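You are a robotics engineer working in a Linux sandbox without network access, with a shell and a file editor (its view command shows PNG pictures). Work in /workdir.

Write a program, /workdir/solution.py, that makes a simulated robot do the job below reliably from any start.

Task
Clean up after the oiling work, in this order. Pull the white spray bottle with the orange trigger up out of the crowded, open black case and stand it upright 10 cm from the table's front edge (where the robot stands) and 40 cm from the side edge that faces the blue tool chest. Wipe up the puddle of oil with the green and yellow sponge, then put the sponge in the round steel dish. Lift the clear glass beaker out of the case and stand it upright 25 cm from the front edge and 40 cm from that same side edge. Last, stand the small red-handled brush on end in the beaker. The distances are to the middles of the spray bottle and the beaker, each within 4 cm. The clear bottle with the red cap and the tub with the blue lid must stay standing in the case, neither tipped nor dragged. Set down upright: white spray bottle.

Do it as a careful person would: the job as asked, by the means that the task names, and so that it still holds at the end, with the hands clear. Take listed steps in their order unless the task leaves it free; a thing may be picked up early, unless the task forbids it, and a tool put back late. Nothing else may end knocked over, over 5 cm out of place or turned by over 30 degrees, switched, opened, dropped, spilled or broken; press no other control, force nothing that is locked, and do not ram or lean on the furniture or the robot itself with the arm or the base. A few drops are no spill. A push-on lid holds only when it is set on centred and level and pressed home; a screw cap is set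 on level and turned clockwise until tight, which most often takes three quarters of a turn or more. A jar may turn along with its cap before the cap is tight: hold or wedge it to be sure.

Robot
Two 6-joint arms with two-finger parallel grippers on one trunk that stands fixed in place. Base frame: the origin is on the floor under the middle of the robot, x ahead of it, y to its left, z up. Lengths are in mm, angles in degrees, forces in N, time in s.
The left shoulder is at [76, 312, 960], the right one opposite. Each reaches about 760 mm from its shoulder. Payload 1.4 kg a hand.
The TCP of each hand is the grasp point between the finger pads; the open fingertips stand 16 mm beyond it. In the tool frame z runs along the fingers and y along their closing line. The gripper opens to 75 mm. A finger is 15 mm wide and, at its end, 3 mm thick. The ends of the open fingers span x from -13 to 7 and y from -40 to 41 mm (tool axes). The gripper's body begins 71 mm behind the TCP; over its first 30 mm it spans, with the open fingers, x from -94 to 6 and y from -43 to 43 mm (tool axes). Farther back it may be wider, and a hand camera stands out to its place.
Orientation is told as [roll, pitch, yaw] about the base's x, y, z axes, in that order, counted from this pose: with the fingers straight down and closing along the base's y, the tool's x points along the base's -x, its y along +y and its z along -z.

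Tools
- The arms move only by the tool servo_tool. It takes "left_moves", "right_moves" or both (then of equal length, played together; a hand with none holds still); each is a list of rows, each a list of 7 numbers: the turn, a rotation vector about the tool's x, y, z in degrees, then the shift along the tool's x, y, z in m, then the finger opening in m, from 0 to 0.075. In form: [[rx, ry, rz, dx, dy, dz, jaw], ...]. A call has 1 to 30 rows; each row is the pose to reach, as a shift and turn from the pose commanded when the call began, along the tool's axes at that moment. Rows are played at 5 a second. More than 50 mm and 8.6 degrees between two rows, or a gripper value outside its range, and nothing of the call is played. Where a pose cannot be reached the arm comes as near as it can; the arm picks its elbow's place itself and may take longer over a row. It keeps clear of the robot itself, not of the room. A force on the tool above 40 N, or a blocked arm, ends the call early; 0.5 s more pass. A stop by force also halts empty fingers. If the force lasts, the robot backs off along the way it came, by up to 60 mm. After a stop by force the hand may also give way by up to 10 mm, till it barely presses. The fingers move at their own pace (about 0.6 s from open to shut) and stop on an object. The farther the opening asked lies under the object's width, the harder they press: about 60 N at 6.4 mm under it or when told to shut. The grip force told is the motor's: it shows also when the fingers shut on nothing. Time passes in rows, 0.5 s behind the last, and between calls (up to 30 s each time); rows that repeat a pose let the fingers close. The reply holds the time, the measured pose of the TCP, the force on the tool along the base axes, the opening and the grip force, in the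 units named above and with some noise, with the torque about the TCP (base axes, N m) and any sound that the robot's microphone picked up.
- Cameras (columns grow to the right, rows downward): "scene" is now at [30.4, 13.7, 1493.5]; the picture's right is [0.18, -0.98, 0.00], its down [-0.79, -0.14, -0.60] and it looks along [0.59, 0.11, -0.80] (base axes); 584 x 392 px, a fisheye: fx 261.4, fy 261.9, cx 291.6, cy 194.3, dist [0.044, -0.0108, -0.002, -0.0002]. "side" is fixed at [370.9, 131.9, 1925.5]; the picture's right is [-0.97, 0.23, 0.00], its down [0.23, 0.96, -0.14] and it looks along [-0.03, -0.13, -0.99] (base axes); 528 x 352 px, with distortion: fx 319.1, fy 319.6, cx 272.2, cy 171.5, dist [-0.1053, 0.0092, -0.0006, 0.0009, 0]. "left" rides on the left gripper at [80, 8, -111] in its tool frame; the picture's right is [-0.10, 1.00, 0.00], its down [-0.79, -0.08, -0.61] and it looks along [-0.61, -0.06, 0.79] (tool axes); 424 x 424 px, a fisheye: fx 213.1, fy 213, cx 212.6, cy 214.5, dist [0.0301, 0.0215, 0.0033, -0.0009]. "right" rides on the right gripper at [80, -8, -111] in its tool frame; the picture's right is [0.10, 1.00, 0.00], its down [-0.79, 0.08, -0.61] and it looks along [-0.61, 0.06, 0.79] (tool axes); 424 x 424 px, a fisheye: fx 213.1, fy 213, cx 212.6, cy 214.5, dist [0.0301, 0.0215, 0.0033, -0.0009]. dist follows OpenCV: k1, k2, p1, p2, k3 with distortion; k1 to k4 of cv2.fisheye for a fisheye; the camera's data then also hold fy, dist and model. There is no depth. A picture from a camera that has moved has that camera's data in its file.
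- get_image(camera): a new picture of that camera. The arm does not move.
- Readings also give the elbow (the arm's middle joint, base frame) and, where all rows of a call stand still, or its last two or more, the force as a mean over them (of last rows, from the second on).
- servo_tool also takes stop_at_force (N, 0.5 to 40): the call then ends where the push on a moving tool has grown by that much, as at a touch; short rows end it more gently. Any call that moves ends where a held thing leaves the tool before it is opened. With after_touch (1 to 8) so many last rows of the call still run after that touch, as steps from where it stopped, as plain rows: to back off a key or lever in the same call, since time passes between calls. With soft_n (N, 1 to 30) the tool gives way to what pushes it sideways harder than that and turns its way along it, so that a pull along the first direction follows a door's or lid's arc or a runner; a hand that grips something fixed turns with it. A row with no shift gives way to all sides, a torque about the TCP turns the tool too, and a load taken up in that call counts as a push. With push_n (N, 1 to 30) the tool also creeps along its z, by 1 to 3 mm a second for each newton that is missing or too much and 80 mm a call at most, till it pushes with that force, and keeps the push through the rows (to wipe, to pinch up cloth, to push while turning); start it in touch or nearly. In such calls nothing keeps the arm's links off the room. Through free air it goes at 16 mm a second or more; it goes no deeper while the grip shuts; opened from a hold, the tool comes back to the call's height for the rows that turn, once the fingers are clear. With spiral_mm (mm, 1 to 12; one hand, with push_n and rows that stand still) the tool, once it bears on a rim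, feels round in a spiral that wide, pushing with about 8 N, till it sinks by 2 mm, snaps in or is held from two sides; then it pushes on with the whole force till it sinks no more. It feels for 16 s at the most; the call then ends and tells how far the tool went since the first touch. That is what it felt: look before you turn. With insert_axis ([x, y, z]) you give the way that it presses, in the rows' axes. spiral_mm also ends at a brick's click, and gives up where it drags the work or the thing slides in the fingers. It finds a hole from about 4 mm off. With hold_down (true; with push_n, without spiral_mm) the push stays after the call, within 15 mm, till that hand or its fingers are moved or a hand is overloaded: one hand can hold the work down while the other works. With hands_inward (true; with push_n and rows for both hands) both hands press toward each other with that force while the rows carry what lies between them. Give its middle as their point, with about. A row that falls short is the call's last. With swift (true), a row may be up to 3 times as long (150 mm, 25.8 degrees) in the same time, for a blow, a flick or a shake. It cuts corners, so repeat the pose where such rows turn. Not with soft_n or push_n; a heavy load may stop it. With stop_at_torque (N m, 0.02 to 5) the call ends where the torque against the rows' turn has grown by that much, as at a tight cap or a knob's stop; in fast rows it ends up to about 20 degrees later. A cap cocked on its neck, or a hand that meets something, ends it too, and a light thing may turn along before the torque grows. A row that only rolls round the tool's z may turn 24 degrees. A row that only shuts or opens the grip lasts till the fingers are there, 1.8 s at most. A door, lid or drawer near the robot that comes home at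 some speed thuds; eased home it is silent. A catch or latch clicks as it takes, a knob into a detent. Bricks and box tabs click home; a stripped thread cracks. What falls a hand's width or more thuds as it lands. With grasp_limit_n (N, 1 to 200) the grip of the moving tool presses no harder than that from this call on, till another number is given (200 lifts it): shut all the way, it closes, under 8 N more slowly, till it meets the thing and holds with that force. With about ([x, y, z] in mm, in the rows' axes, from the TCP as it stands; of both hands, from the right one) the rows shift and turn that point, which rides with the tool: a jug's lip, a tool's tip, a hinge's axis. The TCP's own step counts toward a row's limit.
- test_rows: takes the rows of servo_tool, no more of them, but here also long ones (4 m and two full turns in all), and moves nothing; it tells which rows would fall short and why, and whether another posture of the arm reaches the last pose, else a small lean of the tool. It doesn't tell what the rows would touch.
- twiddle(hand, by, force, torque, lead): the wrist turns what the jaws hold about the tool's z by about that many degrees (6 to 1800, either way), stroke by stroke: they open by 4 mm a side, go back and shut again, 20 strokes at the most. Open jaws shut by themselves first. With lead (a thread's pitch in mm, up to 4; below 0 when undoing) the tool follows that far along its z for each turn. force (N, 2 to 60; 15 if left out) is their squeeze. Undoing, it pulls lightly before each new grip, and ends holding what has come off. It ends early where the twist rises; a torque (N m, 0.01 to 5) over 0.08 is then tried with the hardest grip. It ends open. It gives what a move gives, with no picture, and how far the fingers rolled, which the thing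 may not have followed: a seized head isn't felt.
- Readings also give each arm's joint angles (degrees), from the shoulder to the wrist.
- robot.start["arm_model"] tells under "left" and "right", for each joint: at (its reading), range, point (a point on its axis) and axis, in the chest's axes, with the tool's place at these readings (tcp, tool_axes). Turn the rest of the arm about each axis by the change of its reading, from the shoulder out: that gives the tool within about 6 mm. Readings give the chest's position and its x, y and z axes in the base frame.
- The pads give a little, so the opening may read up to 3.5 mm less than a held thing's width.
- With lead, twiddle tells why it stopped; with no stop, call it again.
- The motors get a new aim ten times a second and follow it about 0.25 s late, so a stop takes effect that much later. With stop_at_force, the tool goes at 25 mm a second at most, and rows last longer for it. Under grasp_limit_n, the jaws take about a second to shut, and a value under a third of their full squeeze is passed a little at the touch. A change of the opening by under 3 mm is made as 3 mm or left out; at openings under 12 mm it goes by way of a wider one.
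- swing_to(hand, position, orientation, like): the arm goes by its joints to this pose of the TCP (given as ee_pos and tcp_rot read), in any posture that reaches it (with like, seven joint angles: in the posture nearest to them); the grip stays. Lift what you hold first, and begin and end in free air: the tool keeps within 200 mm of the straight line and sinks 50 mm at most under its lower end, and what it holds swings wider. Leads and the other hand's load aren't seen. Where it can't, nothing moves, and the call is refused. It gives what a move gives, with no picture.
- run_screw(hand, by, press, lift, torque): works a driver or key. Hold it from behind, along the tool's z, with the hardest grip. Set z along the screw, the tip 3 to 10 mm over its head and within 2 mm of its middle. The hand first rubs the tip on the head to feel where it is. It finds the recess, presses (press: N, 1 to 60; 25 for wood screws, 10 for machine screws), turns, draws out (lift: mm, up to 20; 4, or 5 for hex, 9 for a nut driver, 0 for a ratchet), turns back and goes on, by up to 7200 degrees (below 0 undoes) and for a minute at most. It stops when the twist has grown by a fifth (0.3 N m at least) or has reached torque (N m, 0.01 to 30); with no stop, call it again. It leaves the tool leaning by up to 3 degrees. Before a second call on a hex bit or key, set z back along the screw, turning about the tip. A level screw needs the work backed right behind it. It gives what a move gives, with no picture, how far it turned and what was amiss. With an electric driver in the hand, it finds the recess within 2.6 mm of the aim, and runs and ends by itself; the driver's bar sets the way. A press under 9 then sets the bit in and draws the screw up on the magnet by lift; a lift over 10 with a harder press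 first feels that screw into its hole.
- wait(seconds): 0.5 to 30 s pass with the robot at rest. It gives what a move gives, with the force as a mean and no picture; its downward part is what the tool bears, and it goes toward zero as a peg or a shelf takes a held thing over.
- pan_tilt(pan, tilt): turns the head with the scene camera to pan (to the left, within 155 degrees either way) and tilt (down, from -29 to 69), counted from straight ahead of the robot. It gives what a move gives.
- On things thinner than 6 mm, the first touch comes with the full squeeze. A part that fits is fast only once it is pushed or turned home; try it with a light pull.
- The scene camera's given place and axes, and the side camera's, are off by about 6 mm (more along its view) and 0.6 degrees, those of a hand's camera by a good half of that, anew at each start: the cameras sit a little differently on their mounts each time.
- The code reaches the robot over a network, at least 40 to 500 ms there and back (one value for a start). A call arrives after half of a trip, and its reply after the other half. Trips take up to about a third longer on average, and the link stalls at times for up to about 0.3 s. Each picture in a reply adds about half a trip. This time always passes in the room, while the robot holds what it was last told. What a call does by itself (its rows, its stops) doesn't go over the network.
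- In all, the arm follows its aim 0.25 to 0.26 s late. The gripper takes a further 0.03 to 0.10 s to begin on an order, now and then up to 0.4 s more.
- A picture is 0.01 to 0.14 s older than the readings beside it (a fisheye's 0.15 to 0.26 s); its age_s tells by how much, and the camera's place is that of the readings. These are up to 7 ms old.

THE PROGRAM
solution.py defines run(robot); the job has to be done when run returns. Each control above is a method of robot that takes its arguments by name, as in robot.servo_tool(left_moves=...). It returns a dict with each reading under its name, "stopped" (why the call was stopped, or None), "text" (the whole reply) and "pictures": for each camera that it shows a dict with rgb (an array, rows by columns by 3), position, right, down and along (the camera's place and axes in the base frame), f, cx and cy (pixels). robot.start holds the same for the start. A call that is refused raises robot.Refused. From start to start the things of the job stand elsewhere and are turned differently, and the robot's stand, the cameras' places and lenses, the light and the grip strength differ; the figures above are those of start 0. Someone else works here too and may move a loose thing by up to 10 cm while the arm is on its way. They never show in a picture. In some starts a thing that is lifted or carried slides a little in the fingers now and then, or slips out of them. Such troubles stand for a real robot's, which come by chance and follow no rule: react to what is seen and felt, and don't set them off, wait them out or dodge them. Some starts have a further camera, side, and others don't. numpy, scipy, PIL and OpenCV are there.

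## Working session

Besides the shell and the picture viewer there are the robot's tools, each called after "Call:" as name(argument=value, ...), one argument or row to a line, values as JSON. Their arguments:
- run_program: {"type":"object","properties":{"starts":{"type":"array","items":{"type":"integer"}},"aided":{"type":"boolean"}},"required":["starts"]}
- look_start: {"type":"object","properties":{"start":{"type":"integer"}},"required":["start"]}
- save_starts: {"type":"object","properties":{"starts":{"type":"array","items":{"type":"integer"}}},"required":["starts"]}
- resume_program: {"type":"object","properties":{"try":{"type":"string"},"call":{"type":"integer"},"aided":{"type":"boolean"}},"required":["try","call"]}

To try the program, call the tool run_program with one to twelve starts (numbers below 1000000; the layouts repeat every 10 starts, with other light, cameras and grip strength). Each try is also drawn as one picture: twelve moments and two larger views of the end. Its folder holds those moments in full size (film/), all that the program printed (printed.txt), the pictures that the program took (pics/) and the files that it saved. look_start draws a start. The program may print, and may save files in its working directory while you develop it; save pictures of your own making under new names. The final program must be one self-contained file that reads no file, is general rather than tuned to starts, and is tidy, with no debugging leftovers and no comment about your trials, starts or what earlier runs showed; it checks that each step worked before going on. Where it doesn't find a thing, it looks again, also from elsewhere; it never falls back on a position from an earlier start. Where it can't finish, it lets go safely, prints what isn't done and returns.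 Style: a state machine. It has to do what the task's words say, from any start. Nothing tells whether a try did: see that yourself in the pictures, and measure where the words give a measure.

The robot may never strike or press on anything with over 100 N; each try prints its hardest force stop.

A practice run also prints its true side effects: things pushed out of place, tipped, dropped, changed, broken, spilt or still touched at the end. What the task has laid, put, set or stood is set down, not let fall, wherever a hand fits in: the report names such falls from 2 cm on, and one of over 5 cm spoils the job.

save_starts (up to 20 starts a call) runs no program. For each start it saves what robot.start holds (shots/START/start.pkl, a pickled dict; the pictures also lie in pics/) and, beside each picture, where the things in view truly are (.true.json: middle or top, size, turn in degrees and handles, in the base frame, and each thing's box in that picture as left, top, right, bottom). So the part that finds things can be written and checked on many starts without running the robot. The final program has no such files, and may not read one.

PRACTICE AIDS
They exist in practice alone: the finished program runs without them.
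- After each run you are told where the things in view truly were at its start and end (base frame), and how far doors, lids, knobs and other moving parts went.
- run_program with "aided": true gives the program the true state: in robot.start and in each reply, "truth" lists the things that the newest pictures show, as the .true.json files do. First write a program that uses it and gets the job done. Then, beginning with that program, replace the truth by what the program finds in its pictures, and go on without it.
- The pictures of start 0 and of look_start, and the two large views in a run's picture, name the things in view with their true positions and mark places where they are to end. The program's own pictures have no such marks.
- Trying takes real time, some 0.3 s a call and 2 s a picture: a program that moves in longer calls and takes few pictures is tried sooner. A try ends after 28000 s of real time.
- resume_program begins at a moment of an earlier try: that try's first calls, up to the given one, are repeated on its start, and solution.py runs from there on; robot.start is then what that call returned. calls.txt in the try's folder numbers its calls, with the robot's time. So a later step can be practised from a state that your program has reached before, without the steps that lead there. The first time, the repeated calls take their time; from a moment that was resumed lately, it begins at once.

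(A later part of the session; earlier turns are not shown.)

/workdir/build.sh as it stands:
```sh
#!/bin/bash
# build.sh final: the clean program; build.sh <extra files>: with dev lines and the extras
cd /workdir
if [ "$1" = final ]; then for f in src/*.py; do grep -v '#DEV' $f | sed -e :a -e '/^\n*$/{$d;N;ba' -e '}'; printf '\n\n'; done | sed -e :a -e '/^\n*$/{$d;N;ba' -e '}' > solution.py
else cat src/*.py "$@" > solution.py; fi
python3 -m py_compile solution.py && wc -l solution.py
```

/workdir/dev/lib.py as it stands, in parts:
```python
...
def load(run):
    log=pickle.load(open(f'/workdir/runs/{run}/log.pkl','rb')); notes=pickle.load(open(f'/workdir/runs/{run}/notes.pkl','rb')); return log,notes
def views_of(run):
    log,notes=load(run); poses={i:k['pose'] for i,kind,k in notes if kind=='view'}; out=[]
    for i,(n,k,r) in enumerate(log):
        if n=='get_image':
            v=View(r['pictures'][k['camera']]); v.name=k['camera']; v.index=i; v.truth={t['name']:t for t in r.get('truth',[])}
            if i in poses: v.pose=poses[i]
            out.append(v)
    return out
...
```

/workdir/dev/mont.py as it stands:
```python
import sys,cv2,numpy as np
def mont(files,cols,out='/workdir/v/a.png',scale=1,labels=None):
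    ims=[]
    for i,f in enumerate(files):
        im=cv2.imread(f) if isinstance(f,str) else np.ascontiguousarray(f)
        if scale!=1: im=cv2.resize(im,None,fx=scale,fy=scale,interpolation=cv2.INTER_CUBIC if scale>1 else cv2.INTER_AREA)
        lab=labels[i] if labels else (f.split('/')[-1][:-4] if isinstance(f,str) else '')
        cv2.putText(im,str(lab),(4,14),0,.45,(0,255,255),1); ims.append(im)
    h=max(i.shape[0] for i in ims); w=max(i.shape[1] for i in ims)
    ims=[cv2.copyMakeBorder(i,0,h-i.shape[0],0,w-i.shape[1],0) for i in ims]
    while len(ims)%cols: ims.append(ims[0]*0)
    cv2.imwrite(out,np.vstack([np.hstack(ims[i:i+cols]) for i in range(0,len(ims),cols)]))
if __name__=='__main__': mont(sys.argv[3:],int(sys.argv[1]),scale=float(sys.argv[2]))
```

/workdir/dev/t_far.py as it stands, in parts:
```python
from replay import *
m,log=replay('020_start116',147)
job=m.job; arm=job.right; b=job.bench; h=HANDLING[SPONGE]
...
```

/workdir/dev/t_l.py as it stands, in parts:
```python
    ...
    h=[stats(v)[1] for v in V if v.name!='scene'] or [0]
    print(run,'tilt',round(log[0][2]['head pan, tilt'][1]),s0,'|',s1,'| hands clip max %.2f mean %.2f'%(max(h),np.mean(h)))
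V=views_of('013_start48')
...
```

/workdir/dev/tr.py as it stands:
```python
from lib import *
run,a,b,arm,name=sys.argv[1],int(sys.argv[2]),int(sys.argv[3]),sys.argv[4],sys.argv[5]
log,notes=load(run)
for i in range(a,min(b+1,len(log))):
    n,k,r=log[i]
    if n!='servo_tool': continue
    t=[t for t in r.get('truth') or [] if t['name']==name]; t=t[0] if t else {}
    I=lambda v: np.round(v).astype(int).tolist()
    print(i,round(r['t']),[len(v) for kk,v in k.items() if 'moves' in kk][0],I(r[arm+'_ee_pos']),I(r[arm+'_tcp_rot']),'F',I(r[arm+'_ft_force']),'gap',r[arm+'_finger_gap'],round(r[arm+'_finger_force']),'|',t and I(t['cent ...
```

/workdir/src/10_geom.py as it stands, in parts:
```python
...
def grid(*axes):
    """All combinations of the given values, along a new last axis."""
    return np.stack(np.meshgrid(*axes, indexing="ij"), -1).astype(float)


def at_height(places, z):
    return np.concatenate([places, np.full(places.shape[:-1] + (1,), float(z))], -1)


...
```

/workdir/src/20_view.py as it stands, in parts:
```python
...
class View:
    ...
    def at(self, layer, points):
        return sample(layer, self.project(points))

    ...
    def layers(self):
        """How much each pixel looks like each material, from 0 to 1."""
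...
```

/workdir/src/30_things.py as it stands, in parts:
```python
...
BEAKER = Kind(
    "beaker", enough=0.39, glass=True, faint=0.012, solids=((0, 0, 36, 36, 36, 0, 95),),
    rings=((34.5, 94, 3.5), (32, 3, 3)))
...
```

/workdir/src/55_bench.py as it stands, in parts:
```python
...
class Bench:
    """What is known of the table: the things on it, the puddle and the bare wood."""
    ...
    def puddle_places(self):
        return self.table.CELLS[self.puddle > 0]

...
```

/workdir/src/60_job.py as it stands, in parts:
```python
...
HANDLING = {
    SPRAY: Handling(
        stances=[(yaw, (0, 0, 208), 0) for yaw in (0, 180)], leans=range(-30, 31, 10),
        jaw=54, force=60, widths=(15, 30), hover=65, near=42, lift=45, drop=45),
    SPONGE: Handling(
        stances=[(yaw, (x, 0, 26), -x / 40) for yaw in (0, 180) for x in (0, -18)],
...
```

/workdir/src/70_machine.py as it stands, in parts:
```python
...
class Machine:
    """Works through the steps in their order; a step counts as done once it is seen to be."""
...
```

View /workdir/v/a.png

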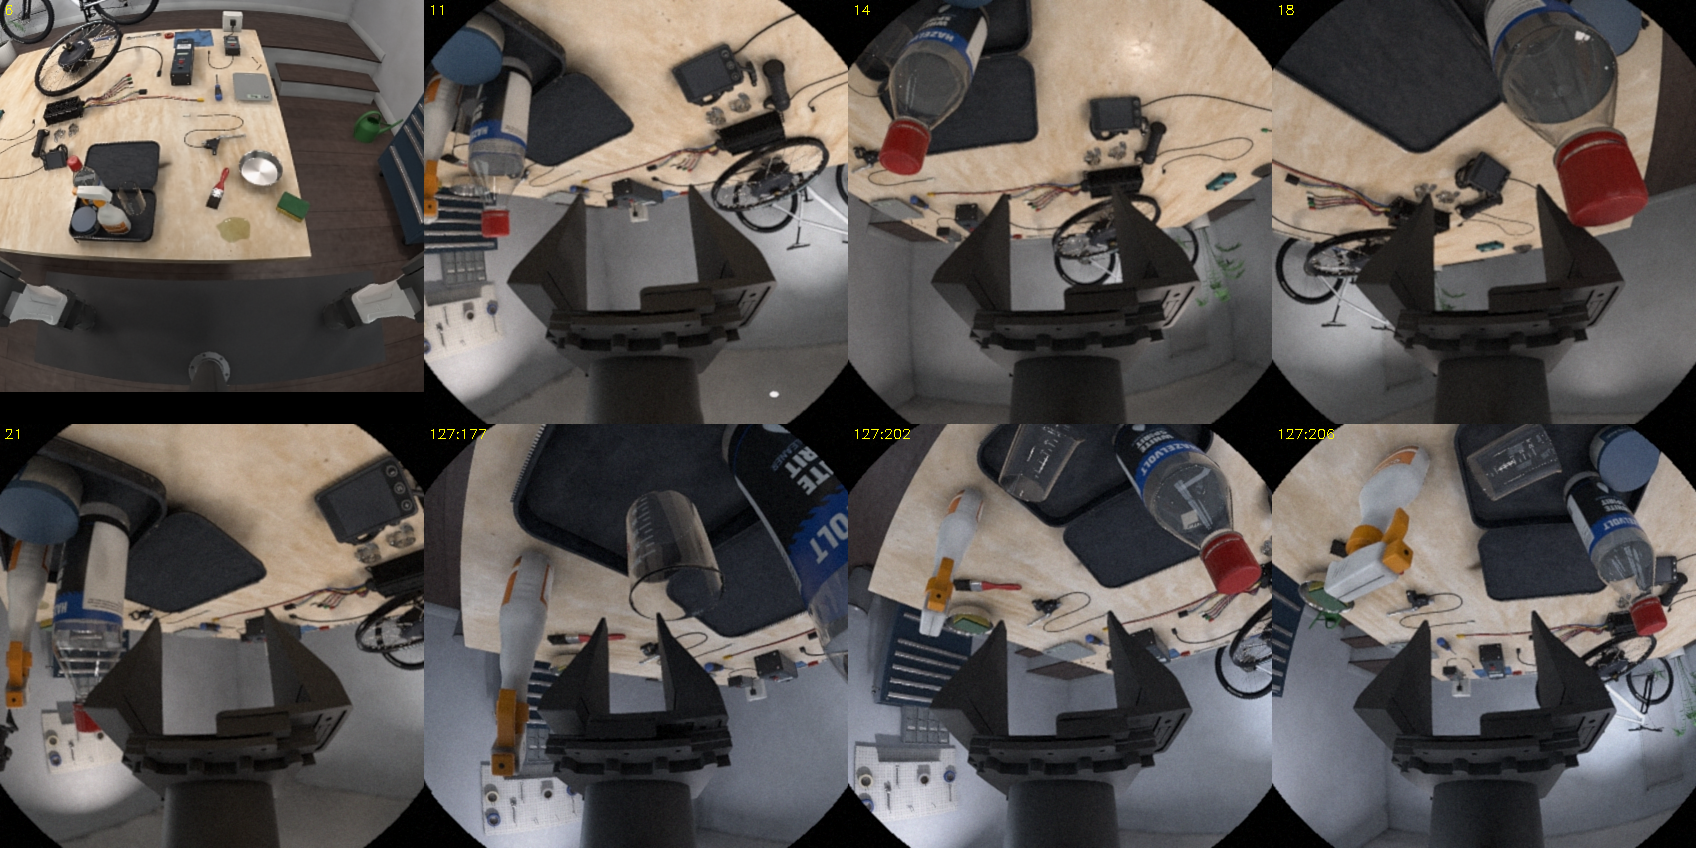

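```bash
cd /workdir && export OMP_NUM_THREADS=1 OPENBLAS_NUM_THREADS=1 && cat > dev/t_bk.py <<'E'
from lib import *
for run in sorted(sum((glob.glob('/workdir/runs/'+a) for a in sys.argv[1:]),[])):
    run=run.split('/')[-1]
    L=[l.split() for l in open(f'/workdir/runs/{run}/debug.txt')]
    log,_=load(run); state=None; out=''
    for l in L:
        if len(l)<2: continue
        if l[1]=='STATE': state=l[2]
        if l[1]=='shut' and state=='SPRAY': out+='spray %s '%l[-2]
        if l[1]=='shut' and state=='BEAKER':
            i=int(l[0]); j=[int(m[0]) for m in L if len(m)>1 and m[1] in('down','TROUBLE') and int(m[0])>i][0]
            def rel(k):
                r=log[k][2]; t=[t for t in r.get('truth',[]) if t['name']=='measuring beaker']
                return '%3.0f/%.1f/%d'%(t[0]['centre'][2]+47-r['left_ee_pos'][2],r['left_finger_gap'],t[0]['tilt']) if t and 'left_ee_pos' in r else '?'
            out+='| lean %3.0f F %2.0f '%(log[i][2]['left_tcp_rot'][1],log[i][2]['left_finger_force'])+' '.join(rel(k) for k in (i-1,i,i+1,i+3,i+4) if k<=j)+' .. '+rel(max(j-6,i))
    print(run[:3],run[9:].rjust(3),out)
E
python3 dev/t_bk.py '017_*' '020_*' '021_*'
```

```text
017 102 spray 23.7 | lean -11 F 50  12/35.9/0  13/6.3/1  14/6.3/2  14/6.3/1  14/6.3/2 ..  13/6.3/1
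017 106 spray 24.1 | lean -29 F 44  10/35.9/0  13/6.7/1  12/6.7/2  12/6.7/1  12/6.7/1 ..  11/6.7/1
017  46 spray 24.0 | lean -29 F 44   9/35.8/0  11/6.7/1  11/6.7/2  10/6.7/1  10/6.7/2 ..   8/6.7/1
017  48 spray 23.8 | lean -20 F 31  10/35.8/0  12/5.0/3  11/5.0/3  12/5.0/3  11/5.0/4 ..  11/5.0/4
017  49 spray 23.7 | lean  -6 F 50  15/35.9/0  17/5.9/3  16/5.9/2  18/5.9/2  17/5.9/3 ..  17/5.9/3
017  57 spray 23.8 | lean -30 F 30   9/35.8/0  11/5.0/3  10/5.0/2  10/5.0/3   6/5.0/2 ..   7/5.0/2
017  72 spray 23.7 | lean -10 F 29   7/35.8/0  10/5.8/2  10/5.8/3  10/5.8/2   9/5.8/2 ..   8/5.8/1
017  81 spray 23.8 | lean  -7 F 34  11/35.8/0  15/5.8/3  14/5.8/3  15/5.8/3  14/5.8/3 ..  15/5.8/3
017  89 spray 23.8 | lean  -4 F 29  11/35.8/0  11/5.6/1  11/5.6/2  12/5.8/1  11/5.8/2 ..  12/5.8/1
017  95 spray 24.0 | lean -18 F 30  11/35.9/0  14/5.4/2  14/5.4/3  14/5.4/2  12/5.4/3 .. ?
020 110 spray 23.8 | lean -21 F 39  13/35.9/0  16/6.2/3  16/6.2/3  16/6.2/3  14/6.2/4 ..  16/6.2/4
020 111 spray 23.8 | lean -17 F 34  14/35.8/0  18/5.4/3  17/5.4/3  18/5.6/3  17/5.6/4 ..  16/5.6/3
020 112 spray 23.7 | lean -20 F 29  12/35.7/0  15/5.9/3  14/5.9/3  15/5.9/3  14/5.9/4 ..  15/5.9/4
020 113 spray 23.8 | lean -20 F 28  13/35.6/0  15/5.4/2  14/5.4/4  14/5.4/2  12/5.4/3 ..  10/5.4/2
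020 114 spray 23.8 | lean -32 F 52   8/35.9/0  10/6.0/2   9/6.1/2   9/6.1/1   8/6.1/2 ..   9/6.1/2
020 115 spray 23.8 | lean -30 F 31  12/35.7/0  14/5.9/2  14/5.9/2  14/5.9/2  14/5.9/3 ..  13/5.9/2
020 116 spray 24.0 | lean -30 F 32   8/35.8/0  10/4.1/2  10/4.1/4   9/4.1/1   9/4.1/2 .. ?
020 117 spray 23.8 | lean -30 F 43  15/35.8/0  16/6.6/1  15/6.6/1  16/6.6/1  15/6.6/4 ..  13/6.2/2
020 118 spray 24.0 | lean -31 F 32  12/36.0/0  13/5.4/2  12/5.4/2  13/5.4/2  11/5.4/3 ..  11/5.4/2
020 119 spray 23.8 | lean  -7 F 37  14/35.8/0  19/7.0/2  17/7.0/2  19/7.0/2  18/6.5/4 ..  18/6.5/3
021 120 spray 23.8 | lean -21 F 31   9/35.7/0  11/4.9/4  11/4.9/3  11/4.9/3   9/4.9/5 ..   8/4.9/4
021 121 spray 23.8 | lean -16 F 30  14/35.9/0  16/5.1/3  15/5.1/3  16/5.1/3  15/5.1/3 ..  15/5.1/3
021 122 spray 23.9 | lean -10 F 29   9/35.7/0  11/6.1/2  11/6.1/3  12/6.1/2  11/6.1/3 ..  11/6.1/2
021 123 spray 23.8 | lean -19 F 28  11/35.6/0  14/5.6/3  13/5.6/4  13/5.6/3  13/5.6/4 ..  11/5.6/2
021 124 spray 24.0 | lean -22 F 30   7/35.9/0   9/5.4/2   8/5.4/3   8/5.4/2   7/5.4/2 ..   6/5.4/1
021 125 spray 23.8 | lean -29 F 32  10/35.9/0  12/5.8/2  12/5.8/2  12/5.8/2   9/5.8/2 ..  11/5.8/3
021 126 spray 23.9 | lean -29 F 32   9/35.7/0  10/4.6/3   9/4.6/3   9/4.6/3   8/4.6/2 ..   8/4.6/3
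021 127 spray 24.0 | lean -31 F 30  10/35.8/0  10/5.1/4   4/4.2/2   3/4.2/2 -85/0.6/90 ..  10/5.1/4
021 128 spray 24.0 | lean -30 F 32  13/35.9/0  15/5.5/2  14/5.5/2  10/5.5/3   9/5.5/4 ..  10/5.5/3
021 129 spray 32.2 spray 32.2 spray 30.7 spray 23.9 | lean  -6 F 48  16/35.6/0  20/6.8/1  19/6.8/2  20/6.8/1  20/6.8/2 ..  19/6.8/1
021 136 spray 23.8 | lean -29 F 42   9/36.0/0  11/6.8/2  11/6.8/3  10/6.8/2  10/6.5/3 ..   9/6.5/2
021 146 spray 23.8 | lean -29 F 31  10/35.8/0  11/5.6/1  11/5.6/2   9/5.6/1  10/5.6/1 ..   8/5.6/1
```

```bash
cd /workdir && sed -n '164,171p;186,193p' runs/021_start127/calls.txt | cut -c1-160; ls dev; python3 - <<'E'
import sys; sys.path.insert(0,'/workdir/dev')
from lib import *
log,_=load('021_start127')
for i in (188,189,192): print(log[i][2]['text'][:700]); print(np.round(np.array(log[i][1]['left_moves'])*[1,1,1,1000,1000,1000,1000],1)[:8])
E
```

```text
164 285.9 s servo_tool
165 287.3 s servo_tool
166 287.6 s get_image
167 293.2 s servo_tool
168 298.9 s servo_tool
169 300.1 s servo_tool
170 300.5 s get_image
171 305.4 s servo_tool
186 325.9 s servo_tool
187 327.1 s servo_tool
188 330.1 s servo_tool
189 332.1 s servo_tool
190 333.7 s servo_tool
191 335.3 s servo_tool
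192 338.4 s servo_tool
193 340.4 s servo_tool
aid.py
bank.py
base.py
data.py
e1.py
e2.py
e3.py
e4.py
e5.py
e6.py
edit1.py
ev.py
events.py
fake.py
force.py
lib.py
mont.py
moves.py
reg0.py
rel.py
replay.py
slide.py
src_019
src_020
sub.py
t_a.py
t_b.py
t_bk.py
t_c.py
t_col.py
t_cov.py
t_d.py
t_e.py
t_f.py
t_far.py
t_find.py
t_fit.py
t_g.py
t_grip.py
t_h.py
t_h2.py
t_h3.py
t_i.py
t_j.py
t_k.py
t_l.py
t_layouts.py
t_m.py
t_n.py
t_o.py
t_oil.py
t_ortho.py
t_p.py
t_plan.py
t_q.py
t_r.py
t_reach.py
t_s.py
t_same.py
t_t.py
t_table.py
t_tips.py
t_tub.py
t_u.py
t_way.py
tr.py
trace.py
wrap.py
t: 330.1
left_ee_pos: [498.7, 167.7, 829.6]
left_tcp_rot: [-0.2, -30.6, -44.0]
left_ft_force: [1.3, -0.1, 0.8]
left_mean force: [1.58, -0.43, -0.79]
left_moment: [-0.06, 0.01, 0.02]
left_finger_gap: 5.1
left_finger_force: 30.3
left_joint angles: [13.8, 32.7, 0.0, 99.8, 20.6, 75.0, -26.6]
left_elbow: [218.1, 260.9, 1181.9]
right_ee_pos: [180.7, -563.3, 1097.1]
right_tcp_rot: [0.8, -30.4, -65.4]
right_ft_force: [0.8, -1.5, 0.5]
right_mean force: [1.03, -1.33, 1.16]
right_moment: [-0.03, 0.0, -0.05]
right_finger_gap: 74.9
right_finger_force: 0.0
right_joint angles: [-65.9, -9.3, 0.0, 88.2, 70.7, 89.0, -0.4]
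right_elbow: [50.9, -279.0, 1221.0]
left joints allow a turn about the tool's z of: [90.
[[-0. -0. -0. -0.  0.  0.  0.]
 [-0. -0. -0. -0.  0.  0.  0.]
 [-0. -0. -0. -0.  0.  0.  0.]
 [-0. -0. -0. -0.  0.  0.  0.]
 [-0. -0. -0. -0.  0.  0.  0.]]
t: 332.1
left_ee_pos: [497.0, 168.4, 840.5]
left_tcp_rot: [-0.7, -30.0, -43.8]
left_ft_force: [3.6, -0.4, -2.6]
left_moment: [-0.01, 0.06, -0.02]
left_finger_gap: 4.2
left_finger_force: 27.1
left_joint angles: [13.7, 31.7, 0.0, 98.3, 23.7, 74.9, -26.7]
left_elbow: [214.1, 262.1, 1184.8]
right_ee_pos: [180.6, -563.3, 1097.0]
right_tcp_rot: [0.8, -30.4, -65.4]
right_ft_force: [0.3, -1.0, 1.2]
right_moment: [-0.05, 0.01, -0.07]
right_finger_gap: 74.9
right_finger_force: 0.1
right_joint angles: [-65.9, -9.3, 0.0, 88.2, 70.7, 89.0, -0.4]
right_elbow: [50.9, -279.0, 1221.0]
left joints allow a turn about the tool's z of: [90.0, -150.0]
chest position: [0.0, 0.1, 959.9]
chest axes: [[1.0, 0.0, 0.0]
[[  0.    0.    0.   -3.8   0.   -6.5   0. ]
 [  0.    0.    0.   -7.6   0.1 -12.9   0. ]
 [  0.    0.    0.   -7.6   0.1 -12.9   0. ]]
t: 338.4
left_ee_pos: [534.3, 109.7, 909.6]
left_tcp_rot: [1.0, -31.5, -48.8]
left_ft_force: [-0.1, 1.3, -0.4]
left_moment: [-0.01, -0.02, -0.03]
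left_finger_gap: 0.6
left_finger_force: 0.0
left_joint angles: [19.5, 37.4, 0.0, 73.3, 40.7, 76.1, -25.5]
left_elbow: [230.0, 240.0, 1170.3]
right_ee_pos: [180.6, -563.3, 1096.9]
right_tcp_rot: [0.8, -30.4, -65.4]
right_ft_force: [1.1, 1.2, -0.4]
right_moment: [-0.01, -0.02, -0.06]
right_finger_gap: 74.9
right_finger_force: 0.1
right_joint angles: [-65.9, -9.3, 0.0, 88.2, 70.7, 89.0, -0.4]
right_elbow: [50.9, -279.0, 1221.0]
left joints allow a turn about the tool's z of: [90.0, -150.0]
chest position: [0.0, 0.1, 959.9]
chest axes: [[1.0, 0.0, 0.0]
[[ -0.2   0.7  -1.6  -4.    1.   -1.1   0. ]
 [ -0.4   1.3  -3.3  -9.6   1.4  -2.2   0. ]
 [ -0.6   1.8  -3.9 -27.6  -2.8   0.    0. ]
 [  0.5   1.6  -1.1 -43.8 -10.7   7.1   0. ]
 [  2.    1.4   2.1 -56.8 -18.2  14.6   0. ]
 [  3.7   1.2   5.2 -67.3 -25.   21.9   0. ]
 [  5.4   1.1   8.3 -77.4 -32.   29.5   0. ]
 [  7.2   1.   11.3 -87.2 -38.2  37.6   0. ]]
```

```bash
cd /workdir && export OMP_NUM_THREADS=1 OPENBLAS_NUM_THREADS=1 && cat > dev/resume.py <<'E'


# ---- development: rebuild the state from a log, then go on live
class _Halt(BaseException): pass
class _Hybrid:
    def __init__(s,r,log,upto): s._r=r; s.log=log; s.i=0; s.upto=upto; s.start=log[0][2]; s.Refused=r.Refused
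    def __getattr__(s,n):
        def g(**k):
            s.i+=1
            if s.i<=s.upto:
                assert s.log[s.i][0]==n,(s.i,n); 
                if s.i==s.upto: _switch()
                return s.log[s.i][2]
            return getattr(s._r,n)(**k)
        return g
_run2=run
def run(robot):
    try: _run2(_Hybrid(robot,_pickle.load(open(f'/workdir/runs/{_RUN}/log.pkl','rb')),_UPTO))
    except _Halt: pass
def _halt(self): raise _Halt
E
cat > dev/x.py <<'E'
_RUN,_UPTO='021_start127',170
def _switch():
    HANDLING[BEAKER]=replace(HANDLING[BEAKER],stances=[(yaw,(0,y,76),0) for yaw in range(0,360,15) for y in (-34,34)],hover=85,near=46)
Machine.brush=_halt
E
./build.sh dev/wrap.py dev/resume.py dev/x.py
```

```text
2041 solution.py
```

Call:
resume_program(
  try="021_start127",
  call=170,
  aided=true,
)

```text
start 127: the program ran to its end; ended at 620 s after 141 calls; force stops 0; side effects: beaker tipped; beaker was dropped, not set down; measuring beaker was let fall 8 cm into its place; picture: runs/022_start127/film.png
truly, at the start (base frame, mm): degreaser bottle middle [450.0, 243.0, 855.0], turned -90.0 degrees; table front top [500.0, 534.0, 740.0], turned -90.0 degrees; white spirit bottle middle [527.0, 305.0, 864.0], turned -90.0 degrees; grease tub middle [453.0, 338.0, 766.0], turned -90.0 degrees; sponge middle [484.0, -319.0, 756.0]; parts dish middle [654.0, -268.0, 761.0], turned 106.0 degrees; measuring beaker middle [526.0, 192.0, 790.0], turned -90.0 degrees; grease brush middle [596.0, -112.0, 746.0], turned -157.0 degrees; degreaser bottle trigger middle [450.0, 274.0, 923.0], turned to -0.0 degrees (shut 0.0, open 20.0); lid middle [527.0, 305.0, 978.0], turned -90.0 degrees; zip slider middle [393.0, 365.0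, 765.0], slid to 197.0 (shut 0.0, open 197.0); grease lid middle [453.0, 338.0, 788.0], turned -90.0 degrees; zip case middle [490.0, 260.0, 754.0], turned 0.0 degrees
truly, at the end (base frame, mm): degreaser bottle middle [447.0, 48.0, 852.0], turned -75.0 degrees; table front top [500.0, 534.0, 740.0], turned -90.0 degrees; white spirit bottle middle [527.0, 305.0, 864.0], turned -90.0 degrees; grease tub middle [453.0, 338.0, 766.0], turned -90.0 degrees; sponge middle [661.0, -270.0, 770.0]; parts dish middle [654.0, -268.0, 761.0], turned 106.0 degrees; measuring beaker middle [468.0, 191.0, 778.0], turned -156.0 degrees; grease brush middle [605.0, -112.0, 746.0], turned -141.0 degrees; lid middle [527.0, 305.0, 978.0], turned -90.0 degrees
truly, parts that move: degreaser bottle trigger turns from 0 (shut) to 20 (open) degrees: -0 at the start, -0 to -0 on the way, -0 at the end; zip slider slides from 0 (shut) to 197 (open) mm: 197 at the start, 197 to 197 on the way, 197 at the end; case lid turns from 0 (shut) to 170 (open) degrees: 170 at the start, 170 to 170 on the way, 170 at the end; cut-off lever turns from 0 (shut) to 26 (open) degrees: -0 at the start, -0 to -0 on the way, -0 at the end; parts scale tare button slides from 0 (shut) to 2 (open) mm: -0 at the start, -0 to -0 on the way, -0 at the end; plus key slides from 0 (shut) to 2 (open) mm: -0 at the start, -0 to -0 on the way, -0 at the end
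Trying to stand the beaker at its place: a move of the left arm was stopped: stopped in row 6 (left hand): the held thing left the tool; the commanded pose is now the measured one.
Trying to stand the beaker at its place: the beaker is nowhere in sight.
Trying to stand the beaker at its place: the beaker is nowhere in sight.
Trying to stand the beaker at its place: the beaker is nowhere in sight.
Trying to stand the beaker at its place: the beaker is nowhere in sight.
Trying to stand the beaker at its place: the beaker is nowhere in sight.
Not done: stand the beaker at its place.
Not done: stand the brush in the beaker.
Not done: check that all of it still holds.
```

```bash
cd /workdir && export OMP_NUM_THREADS=1 OPENBLAS_NUM_THREADS=1 && sed -n '/STATE BEAKER/,$p' runs/022_start127/debug.txt | head -16 | cut -c1-170; n=$(grep TROUBLE runs/022_start127/debug.txt | head -1 | cut -d' ' -f1); python3 dev/tr.py 022_start127 $((n-7)) $((n)) left 'measuring beaker'; python3 dev/t_bk.py '022_*'; python3 - <<'E'
import sys; sys.path.insert(0,'/workdir/dev')
from lib import *
for run,i in (('021_start127',192),('020_start119',260),('020_start116',192)):
    log,_=load(run); t=log[i][2]['text']; print(t[t.index('head pan'):][:500] if 'head pan' in t else t[-500:]); print([k for k in log[i][2] if 'left' not in k and 'right' not in k])
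E
```

```text
166 STATE BEAKER 287
166 way 0 len 710 lack 0.0 gap 48.5 margin 16.2
167 way 1 len 636 lack 0.0 gap 36.4 margin 6.7
170 left look True [74.5  0.3 36.8] jump [-0.3 -0.   0.1  0.2 -0.9 -0.3]
170 sight beaker 0.54 [526.8 194.9] 0.0 err [ 0.8 -4.5 -0. ]
170 grip beaker 0.44 1.02 [ -0.6   0.7   0.4 -26.5   0.6   0.7  -0.4 -21.6  -0.5   0.   -0.9  76.9]
170 way 0 len 127 lack 1.1 gap 20.4 margin 13.0
173 left look True [58.4  3.9 14.9] jump [ 0.   0.1 -0.1 -0.8 -0.7 -0.6]
173 sight beaker 0.54 [527.5 195.9] 0.0 err [ 1.5 -3.5 -0. ]
176 left look False [44.3 13.8  8.1] jump [-0.  0.  0. -0. -0.  0.]
176 sight beaker 0.57 [526.7 197. ] 0.0 err [ 0.7 -2.3 -0. ]
187 settled [ 0.1  0.5 -0.1 -1.2 -0.1 -1.8] [-0.1  0.4 -1.7]
188 shut [-0.1  0.4 -0.   0.2 -0.4  0.6] [ 0.3 -0.1  0.4] 6.1 29.6
191 goal beaker 0.58
191 way 2 len 188 lack 5.8 gap 21.8 margin 6.6
192 TROUBLE a move of the left arm was stopped: stopped in row 6 (left hand): the held thing left the tool; the commanded pose is now the measured one 
185 347 2 [497, 168, 815] [0, -30, -44] F [2, 0, 0] gap 35.8 0 | [526, 192, 791] -90.0 0 [743.0, 838.0]  
186 349 2 [497, 168, 815] [0, -30, -44] F [-1, 0, -2] gap 35.8 0 | [526, 192, 790] -90.0 0 [743.0, 838.0]  
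187 350 2 [497, 168, 817] [-1, -30, -44] F [0, 0, -2] gap 35.8 0 | [526, 192, 790] -90.0 0 [743.0, 838.0]  
188 353 5 [499, 167, 820] [-1, -30, -44] F [0, 0, 0] gap 6.1 30 | [523, 193, 792] -85.0 3 [742.0, 842.0]  
189 355 3 [495, 169, 829] [-1, -29, -43] F [2, 0, -3] gap 5.8 28 | [518, 195, 797] -86.0 3 [747.0, 847.0]  
190 357 4 [499, 168, 848] [0, -30, -44] F [0, -1, -3] gap 5.8 28 | [523, 194, 817] -86.0 4 [766.0, 867.0]  
191 358 4 [499, 167, 864] [0, -30, -44] F [0, 0, -5] gap 5.8 28 | [523, 194, 833] -86.0 4 [782.0, 883.0]  
192 361 15 [536, 105, 900] [0, -31, -50] F [0, 0, -1] gap 0.0 39 | [468, 191, 778] -156.0 89 [740.0, 816.0] stopped in row 6 (le 
022 127 spray 24.0 | lean -30 F 30  20/35.8/0  20/6.1/3  15/5.8/3  16/5.8/4 -75/0.0/89 ..  20/6.1/3
head pan, tilt: [0.0, 58.0]
stopped in row 6 (left hand): the held thing left the tool; the commanded pose is now the measured one
['stopped', 'text', 't', 'chest position', 'chest axes', 'head pan, tilt', 'truth', 'pictures']
head pan, tilt: [0.0, 57.9]
stopped in row 3 (right hand): the held thing left the tool; the commanded pose is now the measured one
['stopped', 'text', 't', 'chest position', 'chest axes', 'head pan, tilt', 'truth', 'pictures']
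head pan, tilt: [-0.1, 57.9]
stopped in row 4 (right hand): the held thing left the tool; the commanded pose is now the measured one
['stopped', 'text', 't', 'chest position', 'chest axes', 'head pan, tilt', 'truth', 'pictures']
```

```bash
cd /workdir && cat > dev/x.py <<'E'
_RUN,_UPTO='021_start127',170
def _switch():
    HANDLING[BEAKER]=replace(HANDLING[BEAKER],stances=[(yaw,(0,y,76),0) for yaw in range(0,360,15) for y in (-34,34)],hover=85,near=46,force=200)
Machine.brush=_halt
Machine.recover=_halt
E
./build.sh dev/wrap.py dev/resume.py dev/x.py
```

```text
2042 solution.py
```

Call:
resume_program(
  try="021_start127",
  call=170,
  aided=true,
)

```text
start 127: the program ran to its end; ended at 381 s after 35 calls; force stops 0; side effects: none; picture: runs/023_start127/film.png
truly, at the start (base frame, mm): degreaser bottle middle [450.0, 243.0, 855.0], turned -90.0 degrees; table front top [500.0, 534.0, 740.0], turned -90.0 degrees; white spirit bottle middle [527.0, 305.0, 864.0], turned -90.0 degrees; grease tub middle [453.0, 338.0, 766.0], turned -90.0 degrees; sponge middle [484.0, -319.0, 756.0]; parts dish middle [654.0, -268.0, 761.0], turned 106.0 degrees; measuring beaker middle [526.0, 192.0, 790.0], turned -90.0 degrees; grease brush middle [596.0, -112.0, 746.0], turned -157.0 degrees; degreaser bottle trigger middle [450.0, 274.0, 923.0], turned to -0.0 degrees (shut 0.0, open 20.0); lid middle [527.0, 305.0, 978.0], turned -90.0 degrees; zip slider middle [393.0, 365.0, 765.0], slid to 197.0 (shut 0.0, open 197.0); grease lid middle [453.0, 338.0, 788.0], turned -90.0 degrees; zip case middle [490.0, 260.0, 754.0], turned 0.0 degrees
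truly, at the end (base frame, mm): degreaser bottle middle [447.0, 48.0, 852.0], turned -75.0 degrees; table front top [500.0, 534.0, 740.0], turned -90.0 degrees; white spirit bottle middle [527.0, 305.0, 864.0], turned -90.0 degrees; sponge middle [661.0, -270.0, 770.0]; parts dish middle [654.0, -268.0, 761.0], turned 106.0 degrees; measuring beaker middle [602.0, 43.0, 787.0], turned -101.0 degrees; grease brush middle [605.0, -112.0, 746.0], turned -141.0 degrees; degreaser bottle trigger middle [439.0, 77.0, 920.0], turned to -0.0 degrees (shut 0.0, open 20.0); cut-off brake middle [768.0, -58.0, 756.0], turned -90.0 degrees; case lid middle [672.0, 260.0, 774.0], turned to 170.0 degrees (shut 0.0, open 170.0); zip case middle [490.0, 260.0, 754.0], turned 0.0 degrees; lid middle [527.0, 305.0, 978.0], turned -90.0 degrees; cut-off lever middle [820.0, -131.0, 750.0], turned to -0.0 degrees (shut 0.0, open 26.0); grease lid middle [453.0, 338.0, 788.0], turned -90.0 degrees; brake lead middle [884.0, -63.0, 742.0]; brake plug middle [950.0, 43.0, 744.0], turned 0.0 degrees
truly, parts that move: degreaser bottle trigger turns from 0 (shut) to 20 (open) degrees: -0 at the start, -0 to -0 on the way, -0 at the end; zip slider slides from 0 (shut) to 197 (open) mm: 197 at the start, 197 to 197 on the way, 197 at the end; case lid turns from 0 (shut) to 170 (open) degrees: 170 at the start, 170 to 170 on the way, 170 at the end; cut-off lever turns from 0 (shut) to 26 (open) degrees: -0 at the start, -0 to -0 on the way, -0 at the end
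```

```bash
cd /workdir && export OMP_NUM_THREADS=1 OPENBLAS_NUM_THREADS=1 && python3 dev/tr.py 023_start127 186 197 left 'measuring beaker'; python3 dev/t_bk.py '023_*'; grep -h ' shut ' runs/021_start127/debug.txt runs/020_start11[1369]/debug.txt runs/021_start125/debug.txt | awk '{print $1,$(NF-1),$NF}' | tr '\n' ';'; echo; n=$(grep TROUBLE runs/021_start125/debug.txt | head -1 | cut -d' ' -f1); python3 dev/tr.py 021_start125 $((n-4)) $((n)) right 'grease brush'; grep -v -E ' way | look |   at|sight' runs/021_start125/debug.txt | cut -c1-100 | sed -n '/STATE WIPE/,$p'
```

```text
186 350 4 [501, 167, 864] [0, -30, -44] F [0, 0, -3] gap 5.8 50 | [524, 192, 836] -86.0 3 [786.0, 886.0]  
187 356 16 [570, 26, 876] [1, -31, -60] F [-4, 4, -3] gap 5.8 50 | [601, 47, 848] -101.0 4 [797.0, 899.0]  
188 357 3 [570, 24, 868] [0, -31, -59] F [-1, 1, 1] gap 5.8 50 | [601, 45, 839] -101.0 4 [788.0, 890.0]  
189 358 2 [569, 24, 860] [0, -30, -59] F [-2, 1, -1] gap 5.8 50 | [599, 45, 831] -101.0 3 [780.0, 881.0]  
191 361 4 [568, 24, 846] [0, -30, -59] F [-3, 2, 0] gap 5.8 50 | [598, 45, 817] -101.0 3 [766.0, 867.0]  
192 362 4 [568, 22, 831] [-1, -31, -59] F [2, 0, 1] gap 5.8 50 | [599, 43, 801] -101.0 3 [751.0, 852.0]  
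193 364 3 [567, 22, 819] [-1, -30, -59] F [4, -2, -1] gap 5.8 50 | [597, 44, 789] -101.0 3 [739.0, 839.0]  
194 365 3 [568, 22, 819] [-1, -31, -59] F [0, 1, 0] gap 5.8 50 | [599, 43, 790] -101.0 3 [739.0, 840.0]  
195 366 3 [570, 21, 818] [0, -31, -59] F [8, -4, 2] gap 5.8 50 | [600, 42, 789] -101.0 4 [739.0, 840.0]  
196 368 2 [570, 22, 819] [0, -31, -59] F [2, -1, 0] gap 5.8 50 | [600, 42, 789] -101.0 3 [739.0, 840.0]  
197 370 5 [570, 22, 818] [0, -31, -59] F [6, -4, 0] gap 35.8 0 | [602, 43, 787] -101.0 0 [740.0, 835.0]  
023 127 spray 24.0 | lean -31 F 50  18/35.8/0  20/5.8/3  19/5.8/3  19/5.8/3  19/5.8/4 ..  18/5.8/3
26 24.0 50.2;77 40.0 7.2;188 5.1 30.3;30 23.8 49.8;77 42.2 7.2;176 5.4 34.0;218 22.2 50.1;243 22.1 49.9;30 23.8 56.0;77 42.1 7.8;171 5.4 28.4;216 22.0 42.5;257 22.3 43.1;288 22.3 40.6;29 24.0 53.3;78 41.0 7.2;189 29.5 7.4;231 36.5 7.5;281 29.8 7.0;331 31.4 7.6;381 4.1 31.9;424 21.8 41.6;487 22.1 42.4;28 23.8 58.0;74 41.0 7.7;183 7.0 36.6;227 22.4 40.8;257 22.0 39.7;284 22.3 39.7;29 23.8 59.5;78 39.8 7.2;301 5.8 32.0;349 22.1 40.5;376 22.1 41.3;411 22.1 41.8;
347 543 2 [488, -70, 751] [3, -27, 6] F [0, 0, 2] gap 51.4 0 | [542, -54, 746] 9.0 0 [740.0, 753.0]  
348 544 2 [486, -71, 749] [2, -26, 6] F [1, 1, 1] gap 51.4 0 | [542, -54, 746] 9.0 0 [740.0, 753.0]  
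349 546 5 [486, -72, 748] [2, -26, 6] F [1, 2, 2] gap 22.1 40 | [542, -54, 746] 9.0 0 [740.0, 753.0]  
350 548 3 [481, -75, 751] [2, -25, 6] F [0, 0, -2] gap 22.1 40 | [537, -57, 747] 9.0 1 [739.0, 755.0]  
351 550 5 [484, -73, 776] [2, -26, 6] F [1, 0, 0] gap 0.0 45 | [536, -54, 746] 8.0 0 [740.0, 753.0] stopped in row 5 (ri 
50 STATE WIPE 91
54 grip sponge 0.44 0.67 [ 0.9 -0.  -0.5  3.5 -0.  -1.   0.  -0.  -0.5  0.  -0.9 26.9]
60 straddle [0.  0.5]
77 settled [-0.2 -0.1 -0.3  1.2  0.6  0.3] [-1.3  0.5  2.3]
78 shut [-0.2 -0.2 -0.3  1.7  0.5  0.7] [-1.3  0.3  1.6] 39.8 7.2
81 wipe 0.28
94 down 9.9 [-0.4 -0.3  0.1  1.5  0.2 -4.1] [-4.3 -3.2  9.9]
143 oil 23 1.0
143 wipe 0.41
155 down 7.3 [ 0.6 -0.5 -0.2  2.8  2.3 -8.1] [-3.  -3.8 15.3]
202 oil 30 1.0
202 wipe 0.42
214 down 10.2 [ 0.6 -0.2  0.1  2.3  2.3 -9. ] [-3.7 -2.2 15.3]
262 oil 0 1.0
262 STATE SPONGE 407
262 goal sponge 0.12
276 down 11.4 [ 0.1 -0.8 -0.1  2.6 -0.3  3.2] [-1.6  0.3  4.9]
284 sponge in dish 0.67
284 STATE BEAKER 439
287 grip beaker 0.46 0.66 [ -0.7   0.5   0.4 -20.    0.4   0.9  -0.3 -27.7  -0.5   0.   -0.9  86.9]
300 settled [-0.1  0.1  0.2 -0.2  0.4 -0.6] [-0.1  0.5  1.9]
301 shut [-0.1  0.1  0.2 -0.2  0.5 -1.7] [-0.7  0.   2. ] 5.8 32.0
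304 goal beaker 0.19
316 down 8.6 [-0.1 -0.2 -0.1  0.1 -0.6 -1.9] [-0.6  1.3  4.5]
324 STATE BRUSH 505
329 grip brush 0.88 2.78 [ -0.9   0.    0.5 -57.5   0.    1.    0.    0.   -0.5   0.   -0.9  17.9]
348 settled [ 0.5 -0.6  0.1  2.6  2.2 -0.2] [0.9 0.7 1.4]
349 shut [ 0.3 -0.6  0.   2.1  1.4 -0.9] [1.  1.5 1.9] 22.1 40.5
351 TROUBLE a move of the right arm was stopped: stopped in row 5 (right hand): the held thing left 
351 STATE RECOVER 550
356 STATE BRUSH 558
363 grip brush 1.0 2.9 [ -0.9   0.    0.3 -57.8   0.    1.    0.    0.   -0.3   0.   -0.9  18.1]
375 settled [-0.1 -0.1  0.2  0.4  0.1 -0.6] [-2.3 -0.8  1.9]
376 shut [-0.3  0.1  0.3  0.  -1.  -0.6] [-2.6 -2.3  1.7] 22.1 41.3
379 goal brush inf
379 rest 0.87 [ 471.2 -146.5  740. ] 80.0
393 down 9.8 [-0.   0.6 -0.4 -1.9 -0.4 -0.6] [-1.4 -1.4  8.7]
399 grip brush 0.31 1.07 [  0.9  -0.    0.3 -50.2  -0.   -1.   -0.    0.    0.3   0.   -0.9  18.4]
410 settled [ 0.  -0.1  0.   0.1  0.4 -1. ] [-1.6 -1.1  1.8]
411 shut [ 0.1 -0.  -0.2 -0.1  0.4 -1.1] [-3.3 -0.5  2.8] 22.1 41.8
414 goal brush 0.79
424 held 0.67 [ 1.9  1.   0.  -3.8  4.9 -1.9]
441 down 9.6 [ 0.5 -0.7  0.3  1.4  1.7 -1.9] [-0.9 -0.1  2.8]
452 brush stands 67
452 STATE INSPECT 736
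454 sponge in dish 0.65
454 oil 0 1.0
```

```bash
cd /workdir && cat > dev/x.py <<'E'
_RUN,_UPTO='021_start127',187
def _switch():
    pass
HANDLING[BEAKER]=replace(HANDLING[BEAKER],force=200)
Machine.brush=_halt
Machine.recover=_halt
E
cp dev/x.py dev/x0.py; ./build.sh dev/wrap.py dev/resume.py dev/x.py
```

```text
2043 solution.py
```

Call:
resume_program(
  try="021_start127",
  call=187,
  aided=true,
)

```text
start 127: the program ran to its end; ended at 378 s after 21 calls; force stops 0; side effects: none; picture: runs/024_start127/film.png
truly, at the start (base frame, mm): degreaser bottle middle [450.0, 243.0, 855.0], turned -90.0 degrees; table front top [500.0, 534.0, 740.0], turned -90.0 degrees; white spirit bottle middle [527.0, 305.0, 864.0], turned -90.0 degrees; grease tub middle [453.0, 338.0, 766.0], turned -90.0 degrees; sponge middle [484.0, -319.0, 756.0]; parts dish middle [654.0, -268.0, 761.0], turned 106.0 degrees; measuring beaker middle [526.0, 192.0, 790.0], turned -90.0 degrees; grease brush middle [596.0, -112.0, 746.0], turned -157.0 degrees; degreaser bottle trigger middle [450.0, 274.0, 923.0], turned to -0.0 degrees (shut 0.0, open 20.0); lid middle [527.0, 305.0, 978.0], turned -90.0 degrees; zip slider middle [393.0, 365.0, 765.0], slid to 197.0 (shut 0.0, open 197.0); grease lid middle [453.0, 338.0, 788.0], turned -90.0 degrees; zip case middle [490.0, 260.0, 754.0], turned 0.0 degrees
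truly, at the end (base frame, mm): degreaser bottle middle [447.0, 48.0, 852.0], turned -75.0 degrees; table front top [500.0, 534.0, 740.0], turned -90.0 degrees; white spirit bottle middle [527.0, 305.0, 864.0], turned -90.0 degrees; sponge middle [661.0, -270.0, 770.0]; parts dish middle [654.0, -268.0, 761.0], turned 106.0 degrees; measuring beaker middle [603.0, 39.0, 787.0], turned -105.0 degrees; grease brush middle [605.0, -112.0, 746.0], turned -141.0 degrees; degreaser bottle trigger middle [439.0, 77.0, 920.0], turned to -0.0 degrees (shut 0.0, open 20.0); cut-off brake middle [768.0, -58.0, 756.0], turned -90.0 degrees; case lid middle [672.0, 260.0, 774.0], turned to 170.0 degrees (shut 0.0, open 170.0); lid middle [527.0, 305.0, 978.0], turned -90.0 degrees; zip case middle [490.0, 260.0, 754.0], turned 0.0 degrees; cut-off lever middle [820.0, -131.0, 750.0], turned to -0.0 degrees (shut 0.0, open 26.0); grease lid middle [453.0, 338.0, 788.0], turned -90.0 degrees; brake lead middle [884.0, -63.0, 742.0]; brake plug middle [950.0, 43.0, 744.0], turned 0.0 degrees
truly, parts that move: degreaser bottle trigger turns from 0 (shut) to 20 (open) degrees: -0 at the start, -0 to -0 on the way, -0 at the end; zip slider slides from 0 (shut) to 197 (open) mm: 197 at the start, 197 to 197 on the way, 197 at the end; case lid turns from 0 (shut) to 170 (open) degrees: 170 at the start, 170 to 170 on the way, 170 at the end; cut-off lever turns from 0 (shut) to 26 (open) degrees: -0 at the start, -0 to -0 on the way, -0 at the end
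```

```bash
cd /workdir && export OMP_NUM_THREADS=1 OPENBLAS_NUM_THREADS=1 && python3 dev/tr.py 024_start127 187 194 left 'measuring beaker'
```

```text
187 327 2 [498, 168, 828] [0, -30, -44] F [0, 1, -3] gap 35.8 0 | [526, 192, 790] -90.0 0 [743.0, 838.0]  
188 346 5 [499, 168, 829] [0, -30, -44] F [2, 0, 0] gap 4.8 50 | [524, 193, 792] -86.0 3 [742.0, 843.0]  
189 347 3 [495, 168, 838] [-1, -30, -44] F [-3, 1, -2] gap 4.8 50 | [519, 195, 801] -86.0 3 [751.0, 851.0]  
190 349 4 [499, 169, 858] [0, -30, -44] F [0, -1, -3] gap 4.5 50 | [526, 192, 821] -87.0 6 [770.0, 871.0]  
191 350 3 [499, 168, 874] [0, -31, -44] F [0, -1, -5] gap 4.5 50 | [527, 192, 836] -87.0 6 [785.0, 887.0]  
192 354 15 [570, 26, 884] [1, -31, -59] F [0, 1, 0] gap 4.5 50 | [605, 44, 845] -102.0 7 [793.0, 896.0]  
193 356 3 [567, 24, 869] [0, -30, -59] F [3, 0, -1] gap 4.5 50 | [601, 43, 829] -102.0 5 [778.0, 881.0]  
```

```bash
cd /workdir && export OMP_NUM_THREADS=1 OPENBLAS_NUM_THREADS=1 && grep -h ' oil ' runs/02[01]_*/debug.txt | awk '{printf "%s ",$3}'; echo; cat > dev/t_cov2.py <<'E'
from lib import *
ims=[];lab=[]
for run in sys.argv[1:]:
    log,notes=load(run); vs=views_of(run); b=Bench(vs[:2]); m=b.puddle_places.mean(0)
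    idx=[int(l.split()[0]) for l in open(f'/workdir/runs/{run}/debug.txt') if ' oil ' in l]
    P=m+at_height(grid(np.arange(110,-110,-.7),np.arange(110,-110,-.7)),0)
    for v in [vs[0]]+[v for v in vs if v.index in idx]:
        for i,kind,k in notes:
            if i==v.index and kind=='view': v.open=k['open'].astype(np.float32)
        ims.append(v.at(v.rgb,P).astype(np.uint8)[...,::-1].copy()); lab.append(v.index)
        o=v.at(v.layers['oil'],P); ims.append(np.dstack([(255*o).astype(np.uint8)]*3)); lab.append('')
mont(ims[::2]+ims[1::2],len(ims)//2,labels=lab[::2]+lab[1::2])
E
python3 dev/t_cov2.py 021_start125
```

```text
0 0 0 0 0 0 0 0 0 0 0 0 0 0 0 0 0 0 0 0 0 0 0 0 0 0 0 0 6 0 0 23 30 0 0 0 0 0 0 0 0 0 0 0 0 0 
```

```bash
cd /workdir; ls; wc -l src/*.py; ls runs | tail -30
```

```text
__pycache__
build.sh
dev
pics
runs
shots
solution.py
src
start0
v
   24 src/00_head.py
  110 src/10_geom.py
  317 src/20_view.py
  282 src/30_things.py
  332 src/40_arm.py
  101 src/50_plan.py
  158 src/55_bench.py
  467 src/60_job.py
  187 src/70_machine.py
 1978 total
019_start59
019_start70
019_start72
019_start75
019_start77
020_start110
020_start111
020_start112
020_start113
020_start114
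020_start115
020_start116
020_start117
020_start118
020_start119
021_start120
021_start121
021_start122
021_start123
021_start124
021_start125
021_start126
021_start127
021_start128
021_start129
021_start136
021_start146
022_start127
023_start127
024_start127
```

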